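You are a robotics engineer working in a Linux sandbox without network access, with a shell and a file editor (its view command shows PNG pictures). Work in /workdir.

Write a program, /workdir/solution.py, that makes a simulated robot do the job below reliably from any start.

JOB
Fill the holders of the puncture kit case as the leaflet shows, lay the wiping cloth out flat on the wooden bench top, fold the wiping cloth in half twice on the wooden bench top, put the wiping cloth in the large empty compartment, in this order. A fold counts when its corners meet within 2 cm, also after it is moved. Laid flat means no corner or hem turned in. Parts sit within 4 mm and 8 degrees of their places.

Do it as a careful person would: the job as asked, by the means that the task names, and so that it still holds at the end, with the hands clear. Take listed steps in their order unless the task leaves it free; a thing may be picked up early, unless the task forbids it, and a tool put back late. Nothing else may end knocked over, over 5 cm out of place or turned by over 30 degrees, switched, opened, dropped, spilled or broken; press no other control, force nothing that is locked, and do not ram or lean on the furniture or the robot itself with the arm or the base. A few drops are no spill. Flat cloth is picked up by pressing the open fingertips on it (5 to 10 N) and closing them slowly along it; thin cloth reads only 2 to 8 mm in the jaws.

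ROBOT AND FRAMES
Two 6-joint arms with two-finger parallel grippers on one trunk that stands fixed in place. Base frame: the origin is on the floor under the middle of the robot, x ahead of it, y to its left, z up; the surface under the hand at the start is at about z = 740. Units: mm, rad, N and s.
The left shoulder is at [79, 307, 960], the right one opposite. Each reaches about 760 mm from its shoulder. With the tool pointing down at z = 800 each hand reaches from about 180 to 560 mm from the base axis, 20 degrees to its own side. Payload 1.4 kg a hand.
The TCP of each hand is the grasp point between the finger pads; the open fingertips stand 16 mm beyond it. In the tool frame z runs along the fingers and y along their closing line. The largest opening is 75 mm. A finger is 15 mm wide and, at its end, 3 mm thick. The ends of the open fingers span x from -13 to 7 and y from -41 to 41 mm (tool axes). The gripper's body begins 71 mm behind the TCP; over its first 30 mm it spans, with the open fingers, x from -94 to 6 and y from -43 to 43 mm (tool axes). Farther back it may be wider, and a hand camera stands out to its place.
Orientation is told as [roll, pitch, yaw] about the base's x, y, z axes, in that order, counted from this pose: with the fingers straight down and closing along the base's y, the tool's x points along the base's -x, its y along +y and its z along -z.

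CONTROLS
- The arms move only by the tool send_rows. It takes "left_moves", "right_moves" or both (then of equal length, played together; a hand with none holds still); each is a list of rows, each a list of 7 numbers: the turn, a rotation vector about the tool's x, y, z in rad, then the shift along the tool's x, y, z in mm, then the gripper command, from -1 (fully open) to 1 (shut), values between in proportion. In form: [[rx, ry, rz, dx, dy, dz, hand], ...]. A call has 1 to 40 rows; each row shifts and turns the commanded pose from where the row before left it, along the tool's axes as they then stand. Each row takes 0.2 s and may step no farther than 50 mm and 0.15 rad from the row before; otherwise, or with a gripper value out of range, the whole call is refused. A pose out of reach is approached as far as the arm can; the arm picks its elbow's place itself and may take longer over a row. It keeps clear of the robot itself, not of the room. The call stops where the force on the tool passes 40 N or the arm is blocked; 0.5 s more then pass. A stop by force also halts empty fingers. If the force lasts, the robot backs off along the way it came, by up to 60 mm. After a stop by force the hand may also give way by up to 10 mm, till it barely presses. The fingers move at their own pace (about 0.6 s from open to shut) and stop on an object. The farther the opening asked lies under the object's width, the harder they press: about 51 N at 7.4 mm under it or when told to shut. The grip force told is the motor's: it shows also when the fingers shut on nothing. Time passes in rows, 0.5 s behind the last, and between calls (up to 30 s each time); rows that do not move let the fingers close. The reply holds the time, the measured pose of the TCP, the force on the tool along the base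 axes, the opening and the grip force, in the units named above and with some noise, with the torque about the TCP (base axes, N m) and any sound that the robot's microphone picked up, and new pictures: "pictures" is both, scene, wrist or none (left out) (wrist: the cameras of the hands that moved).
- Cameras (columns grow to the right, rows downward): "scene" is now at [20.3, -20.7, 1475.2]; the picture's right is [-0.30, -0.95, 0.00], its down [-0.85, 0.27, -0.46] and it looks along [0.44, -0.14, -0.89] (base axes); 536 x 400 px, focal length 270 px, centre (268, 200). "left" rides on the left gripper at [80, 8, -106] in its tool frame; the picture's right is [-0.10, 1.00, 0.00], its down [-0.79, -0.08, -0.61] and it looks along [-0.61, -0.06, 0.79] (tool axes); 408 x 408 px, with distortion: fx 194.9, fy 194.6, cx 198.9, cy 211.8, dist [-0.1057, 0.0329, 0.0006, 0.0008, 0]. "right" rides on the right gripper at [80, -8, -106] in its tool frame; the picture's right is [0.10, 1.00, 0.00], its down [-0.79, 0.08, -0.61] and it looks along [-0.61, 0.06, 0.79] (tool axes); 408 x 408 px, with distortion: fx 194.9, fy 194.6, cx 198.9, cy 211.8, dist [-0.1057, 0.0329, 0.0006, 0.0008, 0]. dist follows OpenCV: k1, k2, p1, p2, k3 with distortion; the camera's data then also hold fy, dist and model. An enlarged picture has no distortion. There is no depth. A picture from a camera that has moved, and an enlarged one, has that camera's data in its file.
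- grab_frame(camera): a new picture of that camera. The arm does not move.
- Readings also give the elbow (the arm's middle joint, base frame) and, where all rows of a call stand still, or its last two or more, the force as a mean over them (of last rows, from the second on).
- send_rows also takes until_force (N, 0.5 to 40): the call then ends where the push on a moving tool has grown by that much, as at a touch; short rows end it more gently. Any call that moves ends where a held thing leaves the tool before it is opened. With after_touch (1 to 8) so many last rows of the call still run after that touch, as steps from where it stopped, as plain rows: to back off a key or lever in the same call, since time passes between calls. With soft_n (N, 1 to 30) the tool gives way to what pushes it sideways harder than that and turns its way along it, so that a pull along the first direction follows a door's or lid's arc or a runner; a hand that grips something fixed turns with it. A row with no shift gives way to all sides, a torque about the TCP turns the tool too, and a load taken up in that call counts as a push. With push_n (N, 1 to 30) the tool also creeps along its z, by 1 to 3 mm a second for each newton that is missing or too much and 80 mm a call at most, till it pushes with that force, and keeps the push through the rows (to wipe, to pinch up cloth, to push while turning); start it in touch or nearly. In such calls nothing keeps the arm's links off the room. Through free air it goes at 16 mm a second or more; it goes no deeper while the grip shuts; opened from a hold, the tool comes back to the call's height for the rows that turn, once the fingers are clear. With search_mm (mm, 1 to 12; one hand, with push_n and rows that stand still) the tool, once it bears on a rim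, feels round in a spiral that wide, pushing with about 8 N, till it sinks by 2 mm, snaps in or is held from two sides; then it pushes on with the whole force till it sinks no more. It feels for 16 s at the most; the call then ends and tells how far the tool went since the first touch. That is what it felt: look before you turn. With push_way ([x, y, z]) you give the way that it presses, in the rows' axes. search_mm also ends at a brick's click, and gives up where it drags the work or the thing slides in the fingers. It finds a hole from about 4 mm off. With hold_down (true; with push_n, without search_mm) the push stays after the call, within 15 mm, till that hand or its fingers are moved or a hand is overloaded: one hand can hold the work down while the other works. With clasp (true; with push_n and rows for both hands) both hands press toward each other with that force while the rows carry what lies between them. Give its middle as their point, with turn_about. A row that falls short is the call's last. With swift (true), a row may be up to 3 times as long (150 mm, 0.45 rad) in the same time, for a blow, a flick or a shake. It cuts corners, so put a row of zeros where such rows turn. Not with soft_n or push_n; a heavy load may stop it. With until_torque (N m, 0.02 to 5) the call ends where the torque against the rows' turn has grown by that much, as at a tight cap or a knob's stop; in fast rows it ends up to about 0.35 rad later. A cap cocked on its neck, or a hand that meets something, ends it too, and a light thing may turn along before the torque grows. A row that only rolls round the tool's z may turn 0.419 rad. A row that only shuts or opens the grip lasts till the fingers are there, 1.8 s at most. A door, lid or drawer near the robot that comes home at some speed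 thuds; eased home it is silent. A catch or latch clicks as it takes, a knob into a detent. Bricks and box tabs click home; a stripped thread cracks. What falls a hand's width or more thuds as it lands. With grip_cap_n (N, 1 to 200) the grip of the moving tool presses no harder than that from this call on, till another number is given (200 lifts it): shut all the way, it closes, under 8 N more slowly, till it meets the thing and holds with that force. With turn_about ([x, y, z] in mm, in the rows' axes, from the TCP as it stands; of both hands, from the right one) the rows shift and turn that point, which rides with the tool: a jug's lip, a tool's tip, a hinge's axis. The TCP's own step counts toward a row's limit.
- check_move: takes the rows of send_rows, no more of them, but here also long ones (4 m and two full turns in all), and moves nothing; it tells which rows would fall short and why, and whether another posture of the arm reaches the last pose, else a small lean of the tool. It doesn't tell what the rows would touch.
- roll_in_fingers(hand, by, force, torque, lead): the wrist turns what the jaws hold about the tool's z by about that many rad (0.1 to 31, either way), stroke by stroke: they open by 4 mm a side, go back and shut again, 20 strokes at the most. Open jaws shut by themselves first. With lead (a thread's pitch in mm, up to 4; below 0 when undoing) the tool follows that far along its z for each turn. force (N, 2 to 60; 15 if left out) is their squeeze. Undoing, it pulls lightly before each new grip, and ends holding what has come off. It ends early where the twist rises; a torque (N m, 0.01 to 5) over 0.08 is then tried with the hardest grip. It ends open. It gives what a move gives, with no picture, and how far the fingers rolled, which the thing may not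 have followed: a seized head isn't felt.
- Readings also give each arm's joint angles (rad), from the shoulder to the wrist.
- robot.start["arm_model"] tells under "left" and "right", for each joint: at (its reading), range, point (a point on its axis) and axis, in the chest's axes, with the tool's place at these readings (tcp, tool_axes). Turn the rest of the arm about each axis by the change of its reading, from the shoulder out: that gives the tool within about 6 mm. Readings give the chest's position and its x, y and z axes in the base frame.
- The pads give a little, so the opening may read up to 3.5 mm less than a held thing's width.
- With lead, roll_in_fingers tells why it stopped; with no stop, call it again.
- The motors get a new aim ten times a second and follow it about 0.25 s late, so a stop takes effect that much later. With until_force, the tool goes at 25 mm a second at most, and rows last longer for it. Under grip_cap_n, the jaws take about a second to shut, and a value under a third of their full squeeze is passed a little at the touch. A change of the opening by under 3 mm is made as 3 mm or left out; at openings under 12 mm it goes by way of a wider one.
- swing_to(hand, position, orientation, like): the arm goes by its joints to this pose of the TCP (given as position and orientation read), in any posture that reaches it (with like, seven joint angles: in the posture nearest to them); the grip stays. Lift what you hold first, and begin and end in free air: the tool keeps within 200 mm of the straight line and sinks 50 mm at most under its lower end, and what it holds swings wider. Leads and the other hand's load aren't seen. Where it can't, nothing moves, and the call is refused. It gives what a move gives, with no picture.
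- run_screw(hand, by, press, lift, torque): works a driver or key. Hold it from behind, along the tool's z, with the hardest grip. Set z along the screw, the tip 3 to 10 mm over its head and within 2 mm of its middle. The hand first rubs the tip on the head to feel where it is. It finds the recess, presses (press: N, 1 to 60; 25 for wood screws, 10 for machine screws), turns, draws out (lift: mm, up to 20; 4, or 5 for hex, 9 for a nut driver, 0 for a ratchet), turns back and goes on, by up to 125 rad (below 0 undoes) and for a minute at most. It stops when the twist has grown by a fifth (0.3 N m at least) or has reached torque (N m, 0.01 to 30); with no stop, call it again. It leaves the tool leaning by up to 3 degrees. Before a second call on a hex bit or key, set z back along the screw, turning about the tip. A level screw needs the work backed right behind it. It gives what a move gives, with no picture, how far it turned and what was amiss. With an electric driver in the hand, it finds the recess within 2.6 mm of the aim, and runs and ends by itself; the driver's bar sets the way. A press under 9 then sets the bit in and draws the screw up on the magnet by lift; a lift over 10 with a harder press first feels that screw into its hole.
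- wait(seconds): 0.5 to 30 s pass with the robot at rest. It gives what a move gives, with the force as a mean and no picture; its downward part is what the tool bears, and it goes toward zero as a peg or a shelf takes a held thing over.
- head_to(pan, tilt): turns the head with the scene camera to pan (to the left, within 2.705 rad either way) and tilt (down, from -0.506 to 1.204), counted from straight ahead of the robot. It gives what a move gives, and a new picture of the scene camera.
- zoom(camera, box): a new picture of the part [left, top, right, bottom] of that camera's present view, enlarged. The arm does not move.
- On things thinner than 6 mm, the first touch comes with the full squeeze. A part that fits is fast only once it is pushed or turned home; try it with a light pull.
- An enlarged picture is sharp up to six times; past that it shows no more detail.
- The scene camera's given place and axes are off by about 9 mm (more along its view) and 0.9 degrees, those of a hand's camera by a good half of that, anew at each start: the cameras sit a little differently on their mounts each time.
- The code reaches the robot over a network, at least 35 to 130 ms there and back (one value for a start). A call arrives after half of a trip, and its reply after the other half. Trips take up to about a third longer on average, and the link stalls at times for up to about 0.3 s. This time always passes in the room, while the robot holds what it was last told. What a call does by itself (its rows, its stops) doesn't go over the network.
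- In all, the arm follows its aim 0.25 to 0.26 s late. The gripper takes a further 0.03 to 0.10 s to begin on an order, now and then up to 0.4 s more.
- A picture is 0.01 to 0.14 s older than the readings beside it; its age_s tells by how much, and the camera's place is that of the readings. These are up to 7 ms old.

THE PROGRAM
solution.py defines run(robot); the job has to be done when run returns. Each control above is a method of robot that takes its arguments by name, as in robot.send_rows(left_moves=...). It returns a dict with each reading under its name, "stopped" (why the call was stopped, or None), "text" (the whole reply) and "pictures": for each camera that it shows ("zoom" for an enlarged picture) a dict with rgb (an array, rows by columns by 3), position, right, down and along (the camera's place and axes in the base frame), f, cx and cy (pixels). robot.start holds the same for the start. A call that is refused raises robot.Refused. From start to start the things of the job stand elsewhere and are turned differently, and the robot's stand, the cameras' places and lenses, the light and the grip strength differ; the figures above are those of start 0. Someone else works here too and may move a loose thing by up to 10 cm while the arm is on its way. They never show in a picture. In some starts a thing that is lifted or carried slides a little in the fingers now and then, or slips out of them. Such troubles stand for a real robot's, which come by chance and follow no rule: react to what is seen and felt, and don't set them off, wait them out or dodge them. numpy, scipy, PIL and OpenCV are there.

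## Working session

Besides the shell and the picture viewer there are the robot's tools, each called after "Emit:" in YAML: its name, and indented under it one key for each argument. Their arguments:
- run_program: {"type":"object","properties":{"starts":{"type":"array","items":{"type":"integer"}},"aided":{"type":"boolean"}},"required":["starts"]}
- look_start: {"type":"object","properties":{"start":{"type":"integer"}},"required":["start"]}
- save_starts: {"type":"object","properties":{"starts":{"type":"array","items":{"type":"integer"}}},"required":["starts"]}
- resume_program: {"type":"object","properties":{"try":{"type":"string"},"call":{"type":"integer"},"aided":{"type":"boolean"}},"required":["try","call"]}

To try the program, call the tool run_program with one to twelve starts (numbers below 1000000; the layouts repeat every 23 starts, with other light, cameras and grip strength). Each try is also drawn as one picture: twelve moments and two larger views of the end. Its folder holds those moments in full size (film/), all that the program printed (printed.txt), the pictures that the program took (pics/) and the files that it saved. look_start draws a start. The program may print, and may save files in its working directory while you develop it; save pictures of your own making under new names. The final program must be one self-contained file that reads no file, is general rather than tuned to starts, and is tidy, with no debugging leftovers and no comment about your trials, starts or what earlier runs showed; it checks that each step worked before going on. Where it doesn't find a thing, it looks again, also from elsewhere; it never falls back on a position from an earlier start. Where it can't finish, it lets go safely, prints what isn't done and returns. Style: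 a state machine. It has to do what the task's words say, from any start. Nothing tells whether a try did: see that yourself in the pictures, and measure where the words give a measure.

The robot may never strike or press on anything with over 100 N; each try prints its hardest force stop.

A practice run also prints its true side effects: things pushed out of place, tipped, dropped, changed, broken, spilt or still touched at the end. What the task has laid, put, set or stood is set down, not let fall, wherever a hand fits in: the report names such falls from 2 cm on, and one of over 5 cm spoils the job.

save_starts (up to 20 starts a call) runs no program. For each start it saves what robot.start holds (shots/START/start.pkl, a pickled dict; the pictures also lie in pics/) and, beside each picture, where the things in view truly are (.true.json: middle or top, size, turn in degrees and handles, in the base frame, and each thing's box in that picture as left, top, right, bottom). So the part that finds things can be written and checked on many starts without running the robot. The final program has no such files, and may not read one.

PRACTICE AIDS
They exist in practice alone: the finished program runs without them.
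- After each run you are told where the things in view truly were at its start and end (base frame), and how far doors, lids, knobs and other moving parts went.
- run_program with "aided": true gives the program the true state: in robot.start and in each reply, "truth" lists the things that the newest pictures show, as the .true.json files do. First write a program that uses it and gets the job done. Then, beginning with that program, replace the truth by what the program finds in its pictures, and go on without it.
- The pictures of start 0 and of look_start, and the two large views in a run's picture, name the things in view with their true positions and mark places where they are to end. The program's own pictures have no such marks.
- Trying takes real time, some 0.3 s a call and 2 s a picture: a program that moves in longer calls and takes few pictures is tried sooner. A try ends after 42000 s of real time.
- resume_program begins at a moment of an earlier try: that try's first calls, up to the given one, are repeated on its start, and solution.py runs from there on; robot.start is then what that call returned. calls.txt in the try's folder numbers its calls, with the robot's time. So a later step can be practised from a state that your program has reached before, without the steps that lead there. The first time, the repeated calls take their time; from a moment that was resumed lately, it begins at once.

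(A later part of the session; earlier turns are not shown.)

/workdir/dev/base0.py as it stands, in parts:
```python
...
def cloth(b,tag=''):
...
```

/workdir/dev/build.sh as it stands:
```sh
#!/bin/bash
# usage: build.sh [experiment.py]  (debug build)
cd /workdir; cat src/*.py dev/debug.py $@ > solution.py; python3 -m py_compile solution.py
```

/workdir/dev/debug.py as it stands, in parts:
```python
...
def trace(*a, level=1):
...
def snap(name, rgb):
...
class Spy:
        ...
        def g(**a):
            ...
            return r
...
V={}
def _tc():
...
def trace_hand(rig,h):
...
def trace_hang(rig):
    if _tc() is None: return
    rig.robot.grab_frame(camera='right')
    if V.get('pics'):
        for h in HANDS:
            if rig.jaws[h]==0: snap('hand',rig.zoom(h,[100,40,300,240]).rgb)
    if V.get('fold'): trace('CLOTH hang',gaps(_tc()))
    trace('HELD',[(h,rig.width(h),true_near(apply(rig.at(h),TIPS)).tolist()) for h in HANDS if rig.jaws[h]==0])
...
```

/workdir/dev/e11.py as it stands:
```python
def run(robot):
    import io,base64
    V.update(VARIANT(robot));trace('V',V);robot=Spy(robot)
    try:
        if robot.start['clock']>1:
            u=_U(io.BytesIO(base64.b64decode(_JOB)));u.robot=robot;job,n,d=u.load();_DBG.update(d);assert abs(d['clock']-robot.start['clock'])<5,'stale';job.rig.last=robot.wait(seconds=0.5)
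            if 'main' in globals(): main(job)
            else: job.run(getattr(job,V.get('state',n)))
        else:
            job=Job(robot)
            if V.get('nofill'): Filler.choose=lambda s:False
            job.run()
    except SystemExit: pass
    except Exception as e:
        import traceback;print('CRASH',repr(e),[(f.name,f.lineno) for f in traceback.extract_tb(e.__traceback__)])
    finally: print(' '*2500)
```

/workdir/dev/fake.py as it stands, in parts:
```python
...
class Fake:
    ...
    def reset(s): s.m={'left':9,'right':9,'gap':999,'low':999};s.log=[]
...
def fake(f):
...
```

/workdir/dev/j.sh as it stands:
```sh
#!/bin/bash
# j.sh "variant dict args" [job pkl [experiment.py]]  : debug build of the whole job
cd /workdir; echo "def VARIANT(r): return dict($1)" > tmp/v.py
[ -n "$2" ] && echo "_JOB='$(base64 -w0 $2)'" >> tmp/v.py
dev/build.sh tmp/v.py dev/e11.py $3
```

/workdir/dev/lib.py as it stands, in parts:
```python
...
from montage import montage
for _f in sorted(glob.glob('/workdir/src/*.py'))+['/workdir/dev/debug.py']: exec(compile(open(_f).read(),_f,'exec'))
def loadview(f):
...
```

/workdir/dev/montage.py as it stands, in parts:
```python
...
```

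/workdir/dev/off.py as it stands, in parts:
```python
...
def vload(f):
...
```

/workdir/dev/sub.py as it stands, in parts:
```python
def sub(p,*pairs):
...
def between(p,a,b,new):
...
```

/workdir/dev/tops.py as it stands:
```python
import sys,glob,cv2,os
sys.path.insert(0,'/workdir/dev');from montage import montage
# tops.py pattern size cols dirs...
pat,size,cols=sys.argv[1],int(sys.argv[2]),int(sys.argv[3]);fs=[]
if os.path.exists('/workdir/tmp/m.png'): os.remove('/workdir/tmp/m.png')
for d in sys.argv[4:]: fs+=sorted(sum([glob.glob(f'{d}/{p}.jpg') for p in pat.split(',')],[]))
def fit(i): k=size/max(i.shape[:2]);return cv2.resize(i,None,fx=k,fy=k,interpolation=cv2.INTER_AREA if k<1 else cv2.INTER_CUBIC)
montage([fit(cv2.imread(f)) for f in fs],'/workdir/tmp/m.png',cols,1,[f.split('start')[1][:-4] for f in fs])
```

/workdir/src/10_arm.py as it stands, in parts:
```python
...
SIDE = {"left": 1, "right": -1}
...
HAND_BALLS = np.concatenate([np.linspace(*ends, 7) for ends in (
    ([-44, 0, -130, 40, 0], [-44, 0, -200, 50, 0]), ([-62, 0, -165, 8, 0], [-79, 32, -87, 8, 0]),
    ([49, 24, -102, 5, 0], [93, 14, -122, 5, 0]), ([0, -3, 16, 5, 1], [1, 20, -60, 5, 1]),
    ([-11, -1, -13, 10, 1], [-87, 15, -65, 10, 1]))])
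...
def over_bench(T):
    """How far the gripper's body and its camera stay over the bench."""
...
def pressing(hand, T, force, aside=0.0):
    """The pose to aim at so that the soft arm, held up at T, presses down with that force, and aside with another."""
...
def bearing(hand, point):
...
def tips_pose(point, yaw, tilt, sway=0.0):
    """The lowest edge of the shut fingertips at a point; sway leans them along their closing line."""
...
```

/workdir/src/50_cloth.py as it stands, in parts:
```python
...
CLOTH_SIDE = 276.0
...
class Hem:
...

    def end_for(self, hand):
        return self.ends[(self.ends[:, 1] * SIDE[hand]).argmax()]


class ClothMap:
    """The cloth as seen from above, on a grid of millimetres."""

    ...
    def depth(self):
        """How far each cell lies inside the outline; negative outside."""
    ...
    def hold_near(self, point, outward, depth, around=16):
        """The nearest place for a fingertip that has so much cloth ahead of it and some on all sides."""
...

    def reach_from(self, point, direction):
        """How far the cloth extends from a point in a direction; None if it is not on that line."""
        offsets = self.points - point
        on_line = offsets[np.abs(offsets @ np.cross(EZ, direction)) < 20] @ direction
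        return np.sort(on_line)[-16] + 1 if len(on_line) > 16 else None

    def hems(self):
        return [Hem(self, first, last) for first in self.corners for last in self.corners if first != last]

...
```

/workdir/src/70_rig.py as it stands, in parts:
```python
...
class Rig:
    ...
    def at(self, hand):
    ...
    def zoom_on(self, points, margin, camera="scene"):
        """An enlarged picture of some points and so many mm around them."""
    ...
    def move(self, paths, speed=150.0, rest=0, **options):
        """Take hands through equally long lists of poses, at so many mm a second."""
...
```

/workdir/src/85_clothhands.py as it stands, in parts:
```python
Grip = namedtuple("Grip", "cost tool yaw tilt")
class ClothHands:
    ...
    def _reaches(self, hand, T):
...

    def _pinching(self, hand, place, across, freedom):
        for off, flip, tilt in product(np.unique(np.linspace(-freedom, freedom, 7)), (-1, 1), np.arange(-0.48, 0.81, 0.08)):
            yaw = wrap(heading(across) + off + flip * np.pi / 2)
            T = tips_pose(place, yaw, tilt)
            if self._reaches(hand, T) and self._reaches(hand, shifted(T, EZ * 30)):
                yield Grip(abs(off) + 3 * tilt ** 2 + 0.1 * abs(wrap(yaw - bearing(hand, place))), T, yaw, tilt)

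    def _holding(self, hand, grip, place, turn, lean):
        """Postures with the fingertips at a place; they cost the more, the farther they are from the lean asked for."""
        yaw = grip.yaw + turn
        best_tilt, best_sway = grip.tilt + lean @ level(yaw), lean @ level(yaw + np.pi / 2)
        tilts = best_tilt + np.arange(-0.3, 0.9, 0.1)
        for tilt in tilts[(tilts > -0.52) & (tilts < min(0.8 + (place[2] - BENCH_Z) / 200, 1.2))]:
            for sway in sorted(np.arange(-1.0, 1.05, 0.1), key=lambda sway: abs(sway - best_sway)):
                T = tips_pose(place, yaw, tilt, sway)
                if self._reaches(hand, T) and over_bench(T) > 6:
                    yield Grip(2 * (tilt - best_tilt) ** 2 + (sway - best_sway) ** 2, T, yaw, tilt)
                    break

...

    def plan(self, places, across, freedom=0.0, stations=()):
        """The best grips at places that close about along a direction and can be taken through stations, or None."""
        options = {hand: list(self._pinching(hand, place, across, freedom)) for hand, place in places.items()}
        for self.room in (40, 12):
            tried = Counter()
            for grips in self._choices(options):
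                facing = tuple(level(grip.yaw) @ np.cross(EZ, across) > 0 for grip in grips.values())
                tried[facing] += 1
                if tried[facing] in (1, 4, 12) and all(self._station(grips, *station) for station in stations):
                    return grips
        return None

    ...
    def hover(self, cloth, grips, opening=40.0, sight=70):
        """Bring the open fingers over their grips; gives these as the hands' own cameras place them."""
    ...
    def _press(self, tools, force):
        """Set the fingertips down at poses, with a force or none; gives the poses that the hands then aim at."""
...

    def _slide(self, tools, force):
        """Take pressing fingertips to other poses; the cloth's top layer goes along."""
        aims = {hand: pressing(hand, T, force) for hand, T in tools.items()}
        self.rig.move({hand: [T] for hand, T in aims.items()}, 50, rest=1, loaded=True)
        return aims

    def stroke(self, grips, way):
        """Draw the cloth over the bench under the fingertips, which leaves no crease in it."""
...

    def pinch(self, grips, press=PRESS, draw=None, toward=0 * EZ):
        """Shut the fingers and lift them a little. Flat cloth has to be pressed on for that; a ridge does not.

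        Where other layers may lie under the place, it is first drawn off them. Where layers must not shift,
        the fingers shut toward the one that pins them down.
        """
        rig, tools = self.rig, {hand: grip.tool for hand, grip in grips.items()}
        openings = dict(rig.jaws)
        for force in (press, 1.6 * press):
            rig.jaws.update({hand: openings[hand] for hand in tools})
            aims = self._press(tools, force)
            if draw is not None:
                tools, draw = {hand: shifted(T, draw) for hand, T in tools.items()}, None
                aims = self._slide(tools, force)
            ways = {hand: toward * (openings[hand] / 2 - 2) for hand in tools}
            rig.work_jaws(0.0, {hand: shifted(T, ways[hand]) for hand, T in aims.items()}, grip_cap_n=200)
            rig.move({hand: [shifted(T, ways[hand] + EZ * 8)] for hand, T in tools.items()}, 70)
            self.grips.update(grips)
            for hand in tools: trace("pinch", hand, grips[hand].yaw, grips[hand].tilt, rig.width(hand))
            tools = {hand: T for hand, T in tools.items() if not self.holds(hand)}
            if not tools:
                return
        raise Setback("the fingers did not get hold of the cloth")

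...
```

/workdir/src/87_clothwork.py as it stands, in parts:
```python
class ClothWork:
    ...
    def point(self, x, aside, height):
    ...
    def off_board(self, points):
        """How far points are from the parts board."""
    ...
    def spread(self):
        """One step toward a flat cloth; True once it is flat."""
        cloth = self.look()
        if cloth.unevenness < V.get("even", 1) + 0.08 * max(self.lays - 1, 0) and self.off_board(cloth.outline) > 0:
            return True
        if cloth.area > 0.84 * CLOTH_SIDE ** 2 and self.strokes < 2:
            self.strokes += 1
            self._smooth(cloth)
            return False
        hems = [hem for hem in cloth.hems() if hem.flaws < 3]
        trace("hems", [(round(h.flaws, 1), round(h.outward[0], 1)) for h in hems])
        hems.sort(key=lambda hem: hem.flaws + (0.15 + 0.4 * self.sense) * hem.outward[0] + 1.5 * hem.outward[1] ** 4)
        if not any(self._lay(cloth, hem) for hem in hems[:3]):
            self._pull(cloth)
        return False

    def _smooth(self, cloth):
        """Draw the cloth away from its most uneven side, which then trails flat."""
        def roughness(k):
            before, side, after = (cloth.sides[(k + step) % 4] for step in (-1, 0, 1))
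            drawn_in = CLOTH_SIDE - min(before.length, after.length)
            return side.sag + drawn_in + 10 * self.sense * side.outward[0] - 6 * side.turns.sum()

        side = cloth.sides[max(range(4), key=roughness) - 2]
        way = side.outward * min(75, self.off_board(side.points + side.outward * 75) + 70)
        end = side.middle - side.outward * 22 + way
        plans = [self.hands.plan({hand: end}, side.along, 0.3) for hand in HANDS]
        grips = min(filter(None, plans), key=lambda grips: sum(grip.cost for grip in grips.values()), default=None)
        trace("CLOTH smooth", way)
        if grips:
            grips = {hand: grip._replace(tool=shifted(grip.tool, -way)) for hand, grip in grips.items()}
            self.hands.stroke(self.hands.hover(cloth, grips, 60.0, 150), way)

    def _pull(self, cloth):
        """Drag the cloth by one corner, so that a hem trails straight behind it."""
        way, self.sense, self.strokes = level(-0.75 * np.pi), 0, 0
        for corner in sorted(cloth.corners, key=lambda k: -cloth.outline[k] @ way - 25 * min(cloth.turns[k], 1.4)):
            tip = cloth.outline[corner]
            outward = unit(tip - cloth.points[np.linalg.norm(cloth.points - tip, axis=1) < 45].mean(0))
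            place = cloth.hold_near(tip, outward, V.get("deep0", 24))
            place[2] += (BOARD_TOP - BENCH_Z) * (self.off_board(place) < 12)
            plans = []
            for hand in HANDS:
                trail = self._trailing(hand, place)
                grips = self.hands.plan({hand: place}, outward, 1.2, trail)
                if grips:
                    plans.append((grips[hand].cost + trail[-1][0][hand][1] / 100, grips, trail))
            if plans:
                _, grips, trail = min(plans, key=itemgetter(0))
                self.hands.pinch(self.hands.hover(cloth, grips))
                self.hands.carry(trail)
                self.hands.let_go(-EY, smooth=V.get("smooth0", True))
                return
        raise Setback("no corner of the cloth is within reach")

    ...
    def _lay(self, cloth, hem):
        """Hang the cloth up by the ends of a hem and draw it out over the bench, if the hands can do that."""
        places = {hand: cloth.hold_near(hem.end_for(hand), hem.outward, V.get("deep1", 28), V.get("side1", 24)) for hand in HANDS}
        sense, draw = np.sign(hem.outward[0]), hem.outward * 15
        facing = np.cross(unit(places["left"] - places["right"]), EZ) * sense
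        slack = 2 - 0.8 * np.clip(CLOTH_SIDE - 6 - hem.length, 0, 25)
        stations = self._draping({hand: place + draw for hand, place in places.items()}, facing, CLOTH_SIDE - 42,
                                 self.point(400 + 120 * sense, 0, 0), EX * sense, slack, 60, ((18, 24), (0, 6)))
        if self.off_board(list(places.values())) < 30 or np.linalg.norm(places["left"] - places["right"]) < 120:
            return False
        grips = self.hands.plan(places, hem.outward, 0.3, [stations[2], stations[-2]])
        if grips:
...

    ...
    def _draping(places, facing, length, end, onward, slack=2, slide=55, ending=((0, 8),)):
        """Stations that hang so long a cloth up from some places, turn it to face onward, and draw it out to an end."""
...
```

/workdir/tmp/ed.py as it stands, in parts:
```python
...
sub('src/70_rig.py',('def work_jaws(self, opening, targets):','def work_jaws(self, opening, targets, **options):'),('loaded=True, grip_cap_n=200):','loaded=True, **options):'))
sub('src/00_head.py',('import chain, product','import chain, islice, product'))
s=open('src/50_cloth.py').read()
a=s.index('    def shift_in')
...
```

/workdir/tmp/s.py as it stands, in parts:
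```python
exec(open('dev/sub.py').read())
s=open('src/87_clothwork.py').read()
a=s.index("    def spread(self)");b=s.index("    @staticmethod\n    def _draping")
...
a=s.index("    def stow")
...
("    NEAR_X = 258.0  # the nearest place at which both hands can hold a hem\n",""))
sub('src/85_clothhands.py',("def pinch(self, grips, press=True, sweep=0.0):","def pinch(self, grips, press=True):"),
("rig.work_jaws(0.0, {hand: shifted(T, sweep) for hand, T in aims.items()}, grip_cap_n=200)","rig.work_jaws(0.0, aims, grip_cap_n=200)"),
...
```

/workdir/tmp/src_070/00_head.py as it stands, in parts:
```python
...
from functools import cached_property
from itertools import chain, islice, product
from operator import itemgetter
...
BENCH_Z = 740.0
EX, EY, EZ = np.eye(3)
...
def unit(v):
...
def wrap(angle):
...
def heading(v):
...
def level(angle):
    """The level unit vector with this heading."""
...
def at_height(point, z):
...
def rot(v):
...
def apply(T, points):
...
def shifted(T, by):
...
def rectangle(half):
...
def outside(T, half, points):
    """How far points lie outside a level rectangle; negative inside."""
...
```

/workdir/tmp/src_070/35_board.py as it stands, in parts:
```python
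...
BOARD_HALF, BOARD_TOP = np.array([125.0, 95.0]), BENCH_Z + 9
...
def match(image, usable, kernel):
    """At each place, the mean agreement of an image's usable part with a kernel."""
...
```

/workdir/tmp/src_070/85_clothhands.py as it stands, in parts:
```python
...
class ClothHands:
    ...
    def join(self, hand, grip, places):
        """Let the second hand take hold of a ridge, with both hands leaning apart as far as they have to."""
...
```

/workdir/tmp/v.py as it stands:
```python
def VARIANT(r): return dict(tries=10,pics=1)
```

```bash
cd /workdir && cp -r src tmp/src_078 && python3 - <<'E'
exec(open('dev/sub.py').read())
sub('src/00_head.py',("from itertools import chain, islice, product","from itertools import chain, product, takewhile"))
H='src/85_clothhands.py'
between(H,"    def _pinching(","    def _holding(",'''    def _upright(self, hand, place, yaw):
        """Postures with both fingertips on the bench, the least tilted first."""
        for tilt in sorted(np.arange(-0.48, 0.81, 0.08), key=abs):
            T = tips_pose(place, yaw, tilt)
            if self._reaches(hand, T) and self._reaches(hand, shifted(T, EZ * 30)):
                yield Grip(3 * tilt ** 2 + 0.1 * abs(wrap(yaw - bearing(hand, place))), T, yaw, tilt)

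    def _pinching(self, hand, place, across, freedom, skew):
        for off, flip in product(np.unique(np.linspace(-freedom, freedom, 7)), (-1, 1)):
            yaw = wrap(heading(across) + off + flip * np.pi / 2)
            for grip in self._upright(hand, place, yaw + skew):
                yield grip._replace(cost=grip.cost + abs(off), yaw=yaw)

''')
sub(H,('''    def plan(self, places, across, freedom=0.0, stations=()):
        """The best grips at places that close about along a direction and can be taken through stations, or None."""
        options = {hand: list(self._pinching(hand, place, across, freedom)) for hand, place in places.items()}
''','''    def plan(self, places, across, freedom=0.0, stations=(), skews=(0.0, 0.0)):
        """The best grips at places that close about along a direction and can be taken through stations, or None.

        Where the cloth lies askew, so does the grip, and it is turned straight on the way to the first station.
        """
        options = {hand: list(self._pinching(hand, places[hand], across, freedom, skew)) for hand, skew in zip(places, skews)}
'''),
('''    # Moves

''','''    def _track(self, path):
        """A hand and its postures for as much of a path as fingertips can follow on the bench."""
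        tracks = [(hand, list(takewhile(bool, (next(self._upright(hand, place, yaw), None) for place in path))))
                  for hand in HANDS for yaw in bearing(hand, path[0]) + np.arange(-0.75, 0.8, 0.25)]
        return max(tracks, key=lambda track: len(track[1]) - max((grip.cost for grip in track[1]), default=0) / 3)

    # Moves

'''))
between(H,"    def _slide(","    def pinch(",'''    def stroke(self, cloth, path, opening, sight):
        """Draw the cloth along a path under the fingertips, which leaves no crease in it; False if no hand gets there."""
        hand, track = self._track(path)
        if len(track) < 2:
            return False
        self._press({hand: self.hover(cloth, {hand: track[0]}, opening, sight)[hand].tool}, 4.5)
        trace("stroke", hand, len(track), len(path), track[0].yaw, [round(g.tilt, 2) for g in track])
        self.rig.move({hand: [pressing(hand, grip.tool, 4.5) for grip in track[1:]]}, 70, rest=1, loaded=True)
        trace_hand(self.rig, hand)
        self.rig.move({hand: [shifted(self.rig.at(hand), EZ * rise) for rise in (3, 25)]}, 70)
        return True

''')
sub(H,('''                aims = self._slide(tools, force)
''','''                aims = {hand: pressing(hand, T, force) for hand, T in tools.items()}
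                rig.move({hand: [T] for hand, T in aims.items()}, 50, rest=1, loaded=True)
'''))
C='src/50_cloth.py'
sub(C,('''    def end_for(self, hand):
        return self.ends[(self.ends[:, 1] * SIDE[hand]).argmax()]
''','''    def end_for(self, hand):
        """The corner on a hand's side, and how far the hem is askew there."""
        sense = 1 if self.along[1] * SIDE[hand] < 0 else -1
        points = self.points[::sense][:46]
        return points[0], wrap(heading(sense * (points[-1] - points[len(points) // 6])) - heading(self.along))
'''))
between(C,"    def reach_from(","    def hems(","")
W='src/87_clothwork.py'
sub(W,('''        if not any(self._lay(cloth, hem) for hem in hems[:3]):
''','''        if not any(self._lay(cloth, hem) for hem in hems[:3]) and not self._drag(cloth):
'''))
between(W,"        end = side.middle - side.outward * 22 + way","    def _pull(",'''        start = side.middle - side.outward * 35
        trace("CLOTH smooth", way)
        self.hands.stroke(cloth, [start, start + way], 30.0, 150)

    def _drag(self, cloth):
        """Slide the heap by its near right corner round the board and onto the strip; False if there is no such way."""
        inner = cloth.points[(cloth.depth[cloth.mask] > 24) & (outside(self.board, BOARD_HALF, cloth.points) > 30)]
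        if not len(inner):
            return False
        start, goal = at_height(inner[(inner @ level(-0.7 * np.pi)).argmax()], BENCH_Z), self.point(370, -145, 0)
        beyond = apply(self.board, rectangle(BOARD_HALF))[:, 0].max() + 40
        bend = self.point(beyond, 130, 0) if start[1] > self.y + 150 else (start + goal) / 2
        path = [*np.linspace(start, bend, 3, False), *np.linspace(bend, goal, 6)]
        return start[1] > goal[1] + 60 and self.hands.stroke(cloth, path, 20.0, 70)

''')
between(W,"        places = {hand: cloth.hold_near(hem.end_for","        if self.off_board(list(places",'''        places, skews, span = {}, [], min(len(hem.points) + 20, CLOTH_SIDE)
        for hand in HANDS:
            corner, skew = hem.end_for(hand)
            outward = rot(EZ * skew) @ hem.outward
            places[hand] = cloth.hold_near(corner, outward, V.get("deep1", 28), V.get("side1", 19))
            span -= abs(np.cross(places[hand] - corner, outward)[2]) + 2
            skews.append(skew)
        sense, draw, apart = np.sign(hem.outward[0]), hem.outward * 15, places["left"] - places["right"]
        trace("CLOTH lay", skews, span, np.linalg.norm(apart), hem.flaws)
        stations = self._draping({hand: place + draw for hand, place in places.items()}, np.cross(unit(apart), EZ) * sense,
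                                 CLOTH_SIDE - 42, self.point(400 + 120 * sense, 0, 0), EX * sense,
                                 np.linalg.norm(apart) - span, 60, ((18, 24), (0, 6)))
''')
sub(W,("self.hands.plan(places, hem.outward, 0.3, [stations[2], stations[-2]])","self.hands.plan(places, hem.outward, 0.0, [stations[2], stations[-2]], skews)"))
sub('dev/debug.py',("""    if V.get('fold'): trace('CLOTH hang'""","""    if V.get('hangpic') and not V.get('fold'):
        k=_tc();snap('hang',rig.zoom_on(k[np.argsort(k[:,2])[:2]]+[0,0,30],60).rgb)
    if V.get('fold'): trace('CLOTH hang'"""))
sub('dev/e11.py',("    finally: print(' '*2500)","""    finally:
        print(' '*2500)
        if V.get('quiet',1): robot.head_to(pan=2.6,tilt=-0.4)"""))
E
cat > tmp/t3.py <<'E'
exec(open('dev/fake.py').read())
V['loud']=1
for s in (0,1,5,6,10,13,14,17,18,19,21,22):
    job=fake(sorted(glob.glob('runs/078_start%d/*jspread.pkl'%s))[0]);fs=sorted(glob.glob('runs/078_start%d/*_v.pkl'%s));print('==',s,int(job.cloth.y))
    for f in fs[:2]:
        job.seen=[vload(f)[2]];t=time.time();job.rig.robot.reset()
        _p=trace;globals()['trace']=lambda *a,level=1:a[0] in('stroke','CLOTH lay') and print(*[np.round(x,2) if not isinstance(x,str) else x for x in a],end=' ')
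        try: job.cloth.spread()
        except Setback as e: print(e)
        print(job.rig.robot.m,round(time.time()-t,1))
E
python3 tmp/t3.py
```

```text
== 0 -266
stroke right 9 9 0.59 [0.48 0.32 0.16 0.   0.   0.   0.   0.   0.  ] {'left': 9, 'right': 0.16, 'gap': 310, 'low': 0} 0.4
CLOTH lay [-0.18  0.29] 233.54 219.91 0.98 {'left': 0.2, 'right': 0.12, 'gap': 64, 'low': -13} 0.7
== 1 -95
stroke left 9 9 -0.97 [0.16 0.   0.   0.   0.08 0.16 0.32 0.48 0.64] {'left': 0.17, 'right': 0.08, 'gap': 171, 'low': -6} 0.3
CLOTH lay [-0.1   0.15] 230.43 218.29 1.35 {'left': 0.13, 'right': 0.12, 'gap': 43, 'low': 0} 0.8
== 5 -146
CLOTH lay [0.04 0.14] 183.95 166.48 2.6 stroke left 8 9 -0.93 [0.08 0.08 0.16 0.32 0.32 0.48 0.56 0.72] {'left': 0.2, 'right': 0.15, 'gap': 196, 'low': -9} 0.3
CLOTH lay [-0.15  0.42] 244.37 226.37 1.86 {'left': 0.16, 'right': 0.18, 'gap': 45, 'low': -2} 0.8
== 6 -200
stroke left 7 9 -0.85 [0.64 0.64 0.56 0.56 0.64 0.72 0.8 ] {'left': 0.15, 'right': 0.09, 'gap': 210, 'low': -14} 0.3
CLOTH lay [0.01 0.32] 235.66 214.6 1.32 CLOTH lay [ 0.1  -0.17] 241.12 214.61 2.0 CLOTH lay [ 0.31 -0.31] 229.78 247.75 2.7 stroke right 9 9 -0.14 [0. 0. 0. 0. 0. 0. 0. 0. 0.] {'left': 0.15, 'right': 0.19, 'gap': 110, 'low': 11} 0.3
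== 10 -195
stroke right 9 9 0.83 [0.8  0.48 0.24 0.   0.   0.   0.   0.   0.  ] {'left': 9, 'right': 0.2, 'gap': 206, 'low': -13} 0.3
CLOTH lay [-0.07 -0.01] 242.11 225.01 1.02 CLOTH lay [ 0.2  -0.17] 245.88 233.45 2.21 CLOTH lay [ 0.32 -0.85] 231.62 232.65 2.48 stroke right 9 9 -0.11 [0. 0. 0. 0. 0. 0. 0. 0. 0.] {'left': 9, 'right': 0.13, 'gap': 435, 'low': 10} 0.3
== 13 -132
CLOTH lay [0.04 0.01] 222.65 201.44 1.61 CLOTH lay [0.24 0.29] 213.27 183.66 2.2 stroke left 9 9 -0.96 [0.56 0.48 0.48 0.48 0.48 0.48 0.56 0.64 0.8 ] {'left': 0.21, 'right': 0.2, 'gap': 195, 'low': -13} 0.4
CLOTH lay [-0.05  0.31] 241.02 224.22 1.15 {'left': 0.16, 'right': 0.18, 'gap': 45, 'low': -2} 0.7
== 14 -97
stroke left 9 9 -1.0 [0.48 0.48 0.56 0.56 0.56 0.56 0.56 0.64 0.72] {'left': 0.17, 'right': 0.13, 'gap': 199, 'low': -9} 0.4
CLOTH lay [-0.08  0.43] 244.41 205.88 2.83 {'left': 0.1, 'right': 0.18, 'gap': 43, 'low': 0} 0.8
== 17 -151
stroke left 8 9 -0.97 [0.16 0.16 0.16 0.24 0.32 0.4  0.56 0.72] {'left': 0.15, 'right': 0.13, 'gap': 209, 'low': -9} 0.3
CLOTH lay [-0.13  0.44] 242.27 220.3 1.66 {'left': 0.1, 'right': 0.19, 'gap': 45, 'low': 0} 0.8
== 18 -256
stroke right 9 9 0.75 [0.72 0.48 0.24 0.08 0.   0.   0.   0.   0.  ] {'left': 9, 'right': 0.12, 'gap': 239, 'low': -8} 0.4
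CLOTH lay [0.09 0.02] 229.93 227.04 0.66 CLOTH lay [ 0.32 -0.47] 223.51 239.42 2.4 stroke right 9 9 -0.11 [0. 0. 0. 0. 0. 0. 0. 0. 0.] {'left': 9, 'right': 0.16, 'gap': 433, 'low': 11} 0.3
== 19 -155
stroke right 9 9 0.72 [0.64 0.48 0.4  0.24 0.   0.   0.   0.   0.  ] {'left': 9, 'right': 0.15, 'gap': 254, 'low': -7} 0.4
CLOTH lay [-0.1   0.39] 243.1 221.42 1.35 {'left': 0.15, 'right': 0.14, 'gap': 42, 'low': 0} 0.7
== 21 -201
stroke right 9 9 0.83 [0.8  0.4  0.16 0.   0.   0.   0.   0.   0.  ] {'left': 9, 'right': 0.16, 'gap': 187, 'low': -14} 0.3
CLOTH lay [-0.12  0.31] 242.97 229.43 1.41 {'left': 0.17, 'right': 0.16, 'gap': 43, 'low': -4} 0.7
== 22 0
stroke left 9 9 -0.65 [0.08 0.   0.   0.08 0.08 0.08 0.16 0.24 0.32] {'left': 0.14, 'right': 0.15, 'gap': 208, 'low': 3} 0.3
CLOTH lay [-0.06  0.3 ] 242.25 228.02 1.32 {'left': 0.1, 'right': 0.06, 'gap': 42, 'low': 1} 1.0
```

```bash
cd /workdir && python3 - <<'E'
exec(open('dev/lib.py').read())
for t in (.48,.56,.64,.72,.8): print(t,over_bench(tips_pose(np.array([400,0,740.]),0,t)))
print(HAND_BALLS[-8:])
E
```

```text
0.48 54.023983358527175
0.56 51.935138584695096
0.64 49.48210322107332
0.72 42.042108831896826
0.8 29.45290207254982
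[[  1.    20.   -60.     5.     1.  ]
 [-11.    -1.   -13.    10.     1.  ]
 [-23.67   1.67 -21.67  10.     1.  ]
 [-36.33   4.33 -30.33  10.     1.  ]
 [-49.     7.   -39.    10.     1.  ]
 [-61.67   9.67 -47.67  10.     1.  ]
 [-74.33  12.33 -56.33  10.     1.  ]
 [-87.    15.   -65.    10.     1.  ]]
```

```bash
cd /workdir && dev/j.sh "tries=7,pics=1,nofill=1,hangpic=1,in2=9,stop='restore'" && echo built
```

```text
built
```

Emit:
run_program:
  starts: [0,3,4,6,14,19,21,22]
  aided: true

```text
start 0: the program ran to its end; ended at 279 s after 193 calls; force stops 0; side effects: none; picture: runs/079_start0/film.png
truly, at the start (base frame, mm): puncture kit case middle [422.0, -237.0, 751.0], turned -80.0 degrees; tyre lever middle [430.0, 115.0, 754.0], turned -154.0 degrees; tyre lever middle [375.0, 1.0, 755.0], turned -99.0 degrees; gas cartridge middle [381.0, 44.0, 760.0], turned -99.0 degrees; gas cartridge middle [368.0, -45.0, 760.0], turned -99.0 degrees; patch tin middle [240.0, -18.0, 760.0], turned -99.0 degrees; spoke key middle [251.0, 51.0, 757.0], turned -99.0 degrees; glue bottle middle [305.0, 110.0, 775.0], turned -87.0 degrees; wiping cloth middle [620.0, 58.0, 755.0], its own corners [[685.0, 81.0, 741.0], [686.0, 8.0, 741.0], [523.0, 1.0, 743.0], [595.0, 186.0, 741.0]], 31% lying open; large empty compartment top [516.0, -221.0, 744.0], turned -80.0 degrees; torch middle [439.0, 594.0, 970.0], turned 1.0 degrees; puncture parts board middle [319.0, 31.0, 746.0], turned -99.0 degrees
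truly, at the end (base frame, mm): puncture kit case middle [414.0, -659.0, 751.0], turned -79.0 degrees; tyre lever middle [430.0, 115.0, 754.0], turned -154.0 degrees; tyre lever middle [375.0, 1.0, 755.0], turned -99.0 degrees; gas cartridge middle [381.0, 44.0, 760.0], turned -99.0 degrees; gas cartridge middle [368.0, -45.0, 760.0], turned -99.0 degrees; wiping cloth middle [530.0, -636.0, 749.0], its own corners [[472.0, -566.0, 747.0], [461.0, -575.0, 753.0], [462.0, -570.0, 753.0], [473.0, -564.0, 745.0]], 26% lying open; wooden bench top top [590.0, -400.0, 740.0], turned -90.0 degrees; large empty compartment top [508.0, -641.0, 744.0], turned -79.0 degrees

start 3: the program ran to its end; ended at 370 s after 264 calls; force stops 0; side effects: none; picture: runs/079_start3/film.png
truly, at the start (base frame, mm): puncture kit case middle [405.0, 43.0, 751.0], turned -99.0 degrees; tyre lever middle [410.0, 389.0, 755.0], turned -95.0 degrees; tyre lever middle [403.0, 299.0, 755.0], turned -95.0 degrees; gas cartridge middle [254.0, 332.0, 760.0], turned -10.0 degrees; gas cartridge middle [399.0, 253.0, 760.0], turned -95.0 degrees; patch tin middle [306.0, 260.0, 760.0], turned -108.0 degrees; spoke key middle [314.0, 348.0, 757.0], turned -84.0 degrees; glue bottle middle [325.0, 407.0, 775.0], turned 8.0 degrees; wiping cloth middle [566.0, 362.0, 757.0], its own corners [[594.0, 386.0, 741.0], [639.0, 339.0, 741.0], [472.0, 297.0, 741.0], [508.0, 484.0, 741.0]], 31% lying open; wooden bench top top [590.0, -100.0, 740.0], turned -90.0 degrees; large empty compartment top [500.0, 28.0, 744.0], turned -99.0 degrees; puncture parts board middle [345.0, 326.0, 746.0], turned -95.0 degrees
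truly, at the end (base frame, mm): puncture kit case middle [395.0, -393.0, 751.0], turned -98.0 degrees; gas cartridge middle [399.0, 253.0, 760.0], turned -95.0 degrees; patch tin middle [306.0, 260.0, 760.0], turned -108.0 degrees; wiping cloth middle [507.0, -398.0, 749.0], its own corners [[470.0, -308.0, 747.0], [463.0, -315.0, 747.0], [481.0, -318.0, 753.0], [477.0, -309.0, 745.0]], 26% lying open; wooden bench top top [590.0, -100.0, 740.0], turned -90.0 degrees; large empty compartment top [490.0, -407.0, 744.0], turned -98.0 degrees; puncture parts board middle [345.0, 326.0, 746.0], turned -95.0 degrees

start 4: the program ran to its end; ended at 407 s after 282 calls; force stops 0; side effects: none; picture: runs/079_start4/film.png
truly, at the start (base frame, mm): puncture kit case middle [402.0, 99.0, 751.0], turned -89.0 degrees; tyre lever middle [377.0, 389.0, 755.0], turned -91.0 degrees; tyre lever middle [375.0, 299.0, 755.0], turned -91.0 degrees; gas cartridge middle [295.0, 396.0, 760.0], turned 173.0 degrees; gas cartridge middle [374.0, 252.0, 760.0], turned -91.0 degrees; patch tin middle [244.0, 263.0, 760.0], turned -91.0 degrees; spoke key middle [245.0, 333.0, 757.0], turned -91.0 degrees; glue bottle middle [247.0, 392.0, 775.0], turned -91.0 degrees; wiping cloth middle [573.0, 433.0, 753.0], its own corners [[617.0, 457.0, 744.0], [635.0, 392.0, 741.0], [452.0, 383.0, 741.0], [500.0, 545.0, 722.0]], 32% lying open; wooden bench top top [590.0, -100.0, 740.0], turned -90.0 degrees; large empty compartment top [498.0, 101.0, 744.0], turned -89.0 degrees; puncture parts board middle [315.0, 322.0, 746.0], turned -91.0 degrees
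truly, at the end (base frame, mm): puncture kit case middle [399.0, -378.0, 751.0], turned -89.0 degrees; gas cartridge middle [374.0, 252.0, 760.0], turned -91.0 degrees; wiping cloth middle [511.0, -362.0, 749.0], its own corners [[458.0, -281.0, 757.0], [458.0, -292.0, 753.0], [460.0, -294.0, 755.0], [469.0, -280.0, 757.0]], 27% lying open; wooden bench top top [590.0, -100.0, 740.0], turned -90.0 degrees; large empty compartment top [495.0, -376.0, 744.0], turned -89.0 degrees; puncture parts board middle [315.0, 322.0, 746.0], turned -91.0 degrees

start 6: the program ran to its end; ended at 381 s after 239 calls; force stops 0; side effects: none; picture: runs/079_start6/film.png
truly, at the start (base frame, mm): puncture kit case middle [453.0, -196.0, 751.0], turned -105.0 degrees; tyre lever middle [475.0, 170.0, 754.0], turned -110.0 degrees; tyre lever middle [439.0, 48.0, 755.0], turned -89.0 degrees; gas cartridge middle [438.0, 92.0, 760.0], turned -89.0 degrees; gas cartridge middle [484.0, -6.0, 760.0], turned -105.0 degrees; patch tin middle [310.0, 6.0, 760.0], turned -89.0 degrees; spoke key middle [308.0, 76.0, 757.0], turned -89.0 degrees; glue bottle middle [342.0, 152.0, 775.0], turned -35.0 degrees; wiping cloth middle [689.0, 132.0, 756.0], its own corners [[745.0, 161.0, 741.0], [758.0, 89.0, 741.0], [627.0, 53.0, 743.0], [675.0, 258.0, 741.0]], 32% lying open; large empty compartment top [546.0, -220.0, 744.0], turned -105.0 degrees; torch middle [489.0, 644.0, 970.0], turned 1.0 degrees; puncture parts board middle [378.0, 69.0, 746.0], turned -89.0 degrees
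truly, at the end (base frame, mm): puncture kit case middle [409.0, -618.0, 751.0], turned -104.0 degrees; patch tin middle [310.0, 6.0, 760.0], turned -89.0 degrees; wiping cloth middle [320.0, -180.0, 745.0], its own corners [[385.0, -35.0, 741.0], [461.0, -229.0, 741.0], [236.0, -347.0, 741.0], [336.0, -104.0, 741.0]], 68% lying open; wooden bench top top [640.0, -350.0, 740.0], turned -90.0 degrees; large empty compartment top [502.0, -641.0, 744.0], turned -104.0 degrees; puncture parts board middle [378.0, 69.0, 746.0], turned -89.0 degrees

start 14: the program ran to its end; ended at 332 s after 215 calls; force stops 0; side effects: none; picture: runs/079_start14/film.png
truly, at the start (base frame, mm): puncture kit case middle [474.0, -106.0, 751.0], turned -79.0 degrees; tyre lever middle [464.0, 243.0, 755.0], turned -94.0 degrees; tyre lever middle [458.0, 154.0, 755.0], turned -94.0 degrees; gas cartridge middle [427.0, 200.0, 760.0], turned 79.0 degrees; gas cartridge middle [455.0, 108.0, 760.0], turned -94.0 degrees; patch tin middle [362.0, 126.0, 760.0], turned 83.0 degrees; spoke key middle [330.0, 193.0, 757.0], turned -94.0 degrees; glue bottle middle [318.0, 270.0, 775.0], turned 12.0 degrees; wiping cloth middle [653.0, 198.0, 759.0], its own corners [[687.0, 237.0, 744.0], [715.0, 177.0, 741.0], [569.0, 144.0, 741.0], [565.0, 292.0, 741.0]], 27% lying open; wooden bench top top [640.0, -250.0, 740.0], turned -90.0 degrees; large empty compartment top [568.0, -87.0, 744.0], turned -79.0 degrees; puncture parts board middle [399.0, 179.0, 746.0], turned -94.0 degrees
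truly, at the end (base frame, mm): puncture kit case middle [413.0, -501.0, 751.0], turned -78.0 degrees; tyre lever middle [464.0, 243.0, 755.0], turned -94.0 degrees; tyre lever middle [458.0, 154.0, 755.0], turned -94.0 degrees; gas cartridge middle [427.0, 200.0, 760.0], turned 79.0 degrees; gas cartridge middle [455.0, 108.0, 760.0], turned -94.0 degrees; patch tin middle [362.0, 126.0, 760.0], turned 83.0 degrees; spoke key middle [330.0, 193.0, 757.0], turned -94.0 degrees; glue bottle middle [318.0, 270.0, 775.0], turned 12.0 degrees; wiping cloth middle [405.0, -129.0, 742.0], its own corners [[521.0, 26.0, 741.0], [548.0, -244.0, 741.0], [290.0, -286.0, 743.0], [301.0, -40.0, 741.0]], 97% lying open; wooden bench top top [640.0, -250.0, 740.0], turned -90.0 degrees; puncture parts board middle [399.0, 179.0, 746.0], turned -94.0 degrees

start 19: the program ran to its end; ended at 276 s after 185 calls; force stops 0; side effects: none; picture: runs/079_start19/film.png
truly, at the start (base frame, mm): puncture kit case middle [405.0, -140.0, 751.0], turned -102.0 degrees; tyre lever middle [398.0, 185.0, 755.0], turned -89.0 degrees; tyre lever middle [399.0, 95.0, 755.0], turned -89.0 degrees; gas cartridge middle [398.0, 139.0, 760.0], turned -89.0 degrees; gas cartridge middle [399.0, 49.0, 760.0], turned -89.0 degrees; patch tin middle [279.0, 52.0, 760.0], turned 15.0 degrees; spoke key middle [268.0, 125.0, 757.0], turned -89.0 degrees; glue bottle middle [298.0, 195.0, 775.0], turned -83.0 degrees; wiping cloth middle [598.0, 155.0, 759.0], its own corners [[633.0, 175.0, 741.0], [656.0, 104.0, 741.0], [521.0, 88.0, 744.0], [564.0, 282.0, 741.0]], 30% lying open; wooden bench top top [590.0, -300.0, 740.0], turned -90.0 degrees; large empty compartment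 top [499.0, -160.0, 744.0], turned -102.0 degrees; puncture parts board middle [339.0, 117.0, 746.0], turned -89.0 degrees
truly, at the end (base frame, mm): puncture kit case middle [394.0, -558.0, 751.0], turned -102.0 degrees; tyre lever middle [399.0, 95.0, 755.0], turned -89.0 degrees; gas cartridge middle [398.0, 139.0, 760.0], turned -89.0 degrees; gas cartridge middle [399.0, 49.0, 760.0], turned -89.0 degrees; patch tin middle [279.0, 52.0, 760.0], turned 15.0 degrees; wiping cloth middle [498.0, -568.0, 748.0], its own corners [[453.0, -483.0, 748.0], [462.0, -495.0, 757.0], [469.0, -487.0, 750.0], [463.0, -480.0, 745.0]], 27% lying open; wooden bench top top [590.0, -300.0, 740.0], turned -90.0 degrees; large empty compartment top [488.0, -578.0, 744.0], turned -102.0 degrees; puncture parts board middle [339.0, 117.0, 746.0], turned -89.0 degrees

start 21: the program ran to its end; ended at 274 s after 194 calls; force stops 0; side effects: none; picture: runs/079_start21/film.png
truly, at the start (base frame, mm): puncture kit case middle [356.0, -215.0, 751.0], turned -87.0 degrees; tyre lever middle [309.0, 179.0, 754.0], turned 17.0 degrees; tyre lever middle [309.0, 54.0, 755.0], turned -95.0 degrees; gas cartridge middle [313.0, 97.0, 760.0], turned -95.0 degrees; gas cartridge middle [338.0, 3.0, 760.0], turned -101.0 degrees; patch tin middle [177.0, 26.0, 760.0], turned -95.0 degrees; spoke key middle [198.0, 103.0, 757.0], turned 41.0 degrees; glue bottle middle [225.0, 152.0, 775.0], turned -173.0 degrees; wiping cloth middle [576.0, 206.0, 759.0], its own corners [[622.0, 229.0, 741.0], [639.0, 157.0, 741.0], [488.0, 156.0, 744.0], [541.0, 276.0, 692.0]], 26% lying open; wooden bench top top [540.0, -350.0, 740.0], turned -90.0 degrees; large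 empty compartment top [452.0, -210.0, 744.0], turned -87.0 degrees; puncture parts board middle [251.0, 80.0, 746.0], turned -95.0 degrees
truly, at the end (base frame, mm): tyre lever middle [309.0, 54.0, 755.0], turned -95.0 degrees; gas cartridge middle [313.0, 97.0, 760.0], turned -95.0 degrees; gas cartridge middle [338.0, 3.0, 760.0], turned -101.0 degrees; patch tin middle [177.0, 26.0, 760.0], turned -95.0 degrees; wiping cloth middle [430.0, -171.0, 741.0], its own corners [[569.0, -32.0, 743.0], [560.0, -303.0, 741.0], [298.0, -310.0, 742.0], [294.0, -34.0, 742.0]], 98% lying open; puncture parts board middle [251.0, 80.0, 746.0], turned -95.0 degrees

start 22: the program ran to its end; ended at 315 s after 222 calls; force stops 0; side effects: none; picture: runs/079_start22/film.png
truly, at the start (base frame, mm): puncture kit case middle [432.0, 53.0, 751.0], turned -95.0 degrees; tyre lever middle [376.0, 385.0, 755.0], turned -91.0 degrees; tyre lever middle [374.0, 295.0, 755.0], turned -91.0 degrees; gas cartridge middle [375.0, 338.0, 760.0], turned -91.0 degrees; gas cartridge middle [373.0, 248.0, 760.0], turned -91.0 degrees; patch tin middle [268.0, 251.0, 760.0], turned -46.0 degrees; spoke key middle [236.0, 325.0, 757.0], turned -61.0 degrees; glue bottle middle [286.0, 395.0, 775.0], turned -111.0 degrees; wiping cloth middle [595.0, 408.0, 756.0], its own corners [[633.0, 449.0, 741.0], [672.0, 394.0, 741.0], [527.0, 317.0, 741.0], [534.0, 515.0, 741.0]], 30% lying open; wooden bench top top [590.0, -100.0, 740.0], turned -90.0 degrees; large empty compartment top [528.0, 44.0, 744.0], turned -95.0 degrees; puncture parts board middle [314.0, 318.0, 746.0], turned -91.0 degrees
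truly, at the end (base frame, mm): puncture kit case middle [400.0, -385.0, 751.0], turned -95.0 degrees; gas cartridge middle [373.0, 248.0, 760.0], turned -91.0 degrees; wiping cloth middle [511.0, -384.0, 749.0], its own corners [[464.0, -300.0, 752.0], [461.0, -306.0, 754.0], [475.0, -306.0, 760.0], [475.0, -299.0, 750.0]], 27% lying open; wooden bench top top [590.0, -100.0, 740.0], turned -90.0 degrees; large empty compartment top [496.0, -392.0, 744.0], turned -95.0 degrees; puncture parts board middle [314.0, 318.0, 746.0], turned -91.0 degrees
```

```bash
cd /workdir; cat > dev/k.py <<'E'
# compact cloth log
import sys,re
for d in sys.argv[1:]:
    out=[];last=None
    for l in open(d+'/printed.txt'):
        m=re.match(r'\[(\d+) \d+s\] (.*)',l.strip())
        if l.startswith('CRASH'): out.append(l[:300])
        if not m: continue
        n,t=m.groups()
        if t.startswith('SETBACK'): out.append(n+' !'+t[8:70])
        elif t.startswith('STATE') and t[6:] in('fold_once','fold_twice','stow'): out.append('\n  @'+n+t[5:])
        elif t.startswith('stroke'): out.append('S'+t[7]+'/'.join(t.split()[2:4]))
        elif t.startswith('pinch') and not 1.6<float(t.split()[-1])<3: out.append('w'+t.split()[-1])
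        elif t.startswith('CLOTH'):
            t=t[6:];m=re.match(r'(\d+) u (\S+)',t)
            if m:
                if (m[1],m[2])!=last: out.append('[%s %sk u%s]'%(n,m[1],m[2]) if int(m[1])>60 else '[%s %sk]'%(n,m[1]))
                last=m[1],m[2]
            elif t.startswith('lay '): out.append('L')
            elif t.startswith(('hang','laid','gripped','smooth')): pass
            else: out.append(t)
    print(d.split('start')[1]+':',' '.join(out))
E
python3 dev/k.py runs/079*; python3 dev/tops.py '*top' 190 8 runs/079*
```

```text
0: [57 25k] Sr9/9 [74 46k] L w0.0 [111 74k u0.8] 
  @111 fold_once 
  @140 fold_twice [145 38k] pairs -2 -7 -2|-1 -1 -4 w1.4 
  @165 stow [169 21k] gap 18 2 -7 3|-5 8 8|3 8 8|1 -8 1 w3.2 CRASH Setback('the cloth was not found') [('run', 2722), ('run', 2519), ('trace_state', 2696), ('look', 2310)]

14: [57 21k] Sl9/9 [74 41k] L [106 67k u3.3] Sr2/2 [120 71k u3.0] Sr2/2 [135 72k u2.9] L L L 155 !the cloth cannot be taken there [166 52k] L w0.0 [204 68k u2.9] Sr2/2
19: [57 24k] Sr9/9 [73 41k] L [104 73k u1.0] 
  @104 fold_once 
  @133 fold_twice [138 38k] pairs -3 -12 4|4 -7 -5 
  @158 stow [162 19k] gap 16 -4 5 2|-3 -5 13|6 2 15|2 -3 1 [184 20k] gap 19 -9 3 8|0 -9 17|7 -1 10|1 6 5
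21: [58 20k] Sr9/9 [74 57k] L [107 67k u3.9] Sr2/2 [121 74k u1.4] Sr2/2 L [169 69k u4.3] Sr2/2 [183 75k u1.2] Sr2/2
22: [57 23k] Sl9/9 [71 36k] L L L w4.7 [102 56k] L w0.0 [141 74k u0.8] 
  @141 fold_once 
  @172 fold_twice [177 38k] pairs -6 -10 -3|-3 -11 -3 
  @197 stow [201 19k] gap 19 1 1 2|-1 4 7|2 5 12|-2 -10 1 [221 21k] gap 16 -5 3 12|-8 -3 14|6 -3 20|6 4 10
3: [57 23k] Sl9/9 [73 46k] L [103 72k u2.3] Sl2/2 [121 74k u1.3] Sl2/2 [136 74k u1.2] L L [167 66k u3.4] Sl2/2 [182 74k u0.7] 
  @182 fold_once 
  @212 fold_twice [217 38k] pairs -1 -10 -6|-1 -6 -4 
  @238 stow [242 19k] gap 13 2 -1 2|-3 3 3|0 5 5|1 -7 1 [263 21k] gap 19 -3 4 7|-10 -3 7|8 -5 13|4 4 5
4: [57 25k] Sl9/9 [72 48k] L w1.4 [103 62k u5.4] L w0.0 [143 65k u3.2] Sr2/2 [157 75k u1.1] Sl2/2 L [203 74k u0.7] 
  @203 fold_once 
  @232 fold_twice [237 39k] pairs -11 -11 0|2 -10 -2 
  @257 stow [261 19k] gap 15 2 2 3|-4 5 7|-1 2 9|3 -8 1 w4.3 [281 21k] gap 16 -3 6 17|-3 -5 13|-1 -7 15|8 7 17
6: [57 25k] Sl7/9 [71 37k] L L L Sr9/9 [85 41k] L [116 51k] L w3.0 [149 51k] L [181 51k] L [212 50k] L w6.0
```

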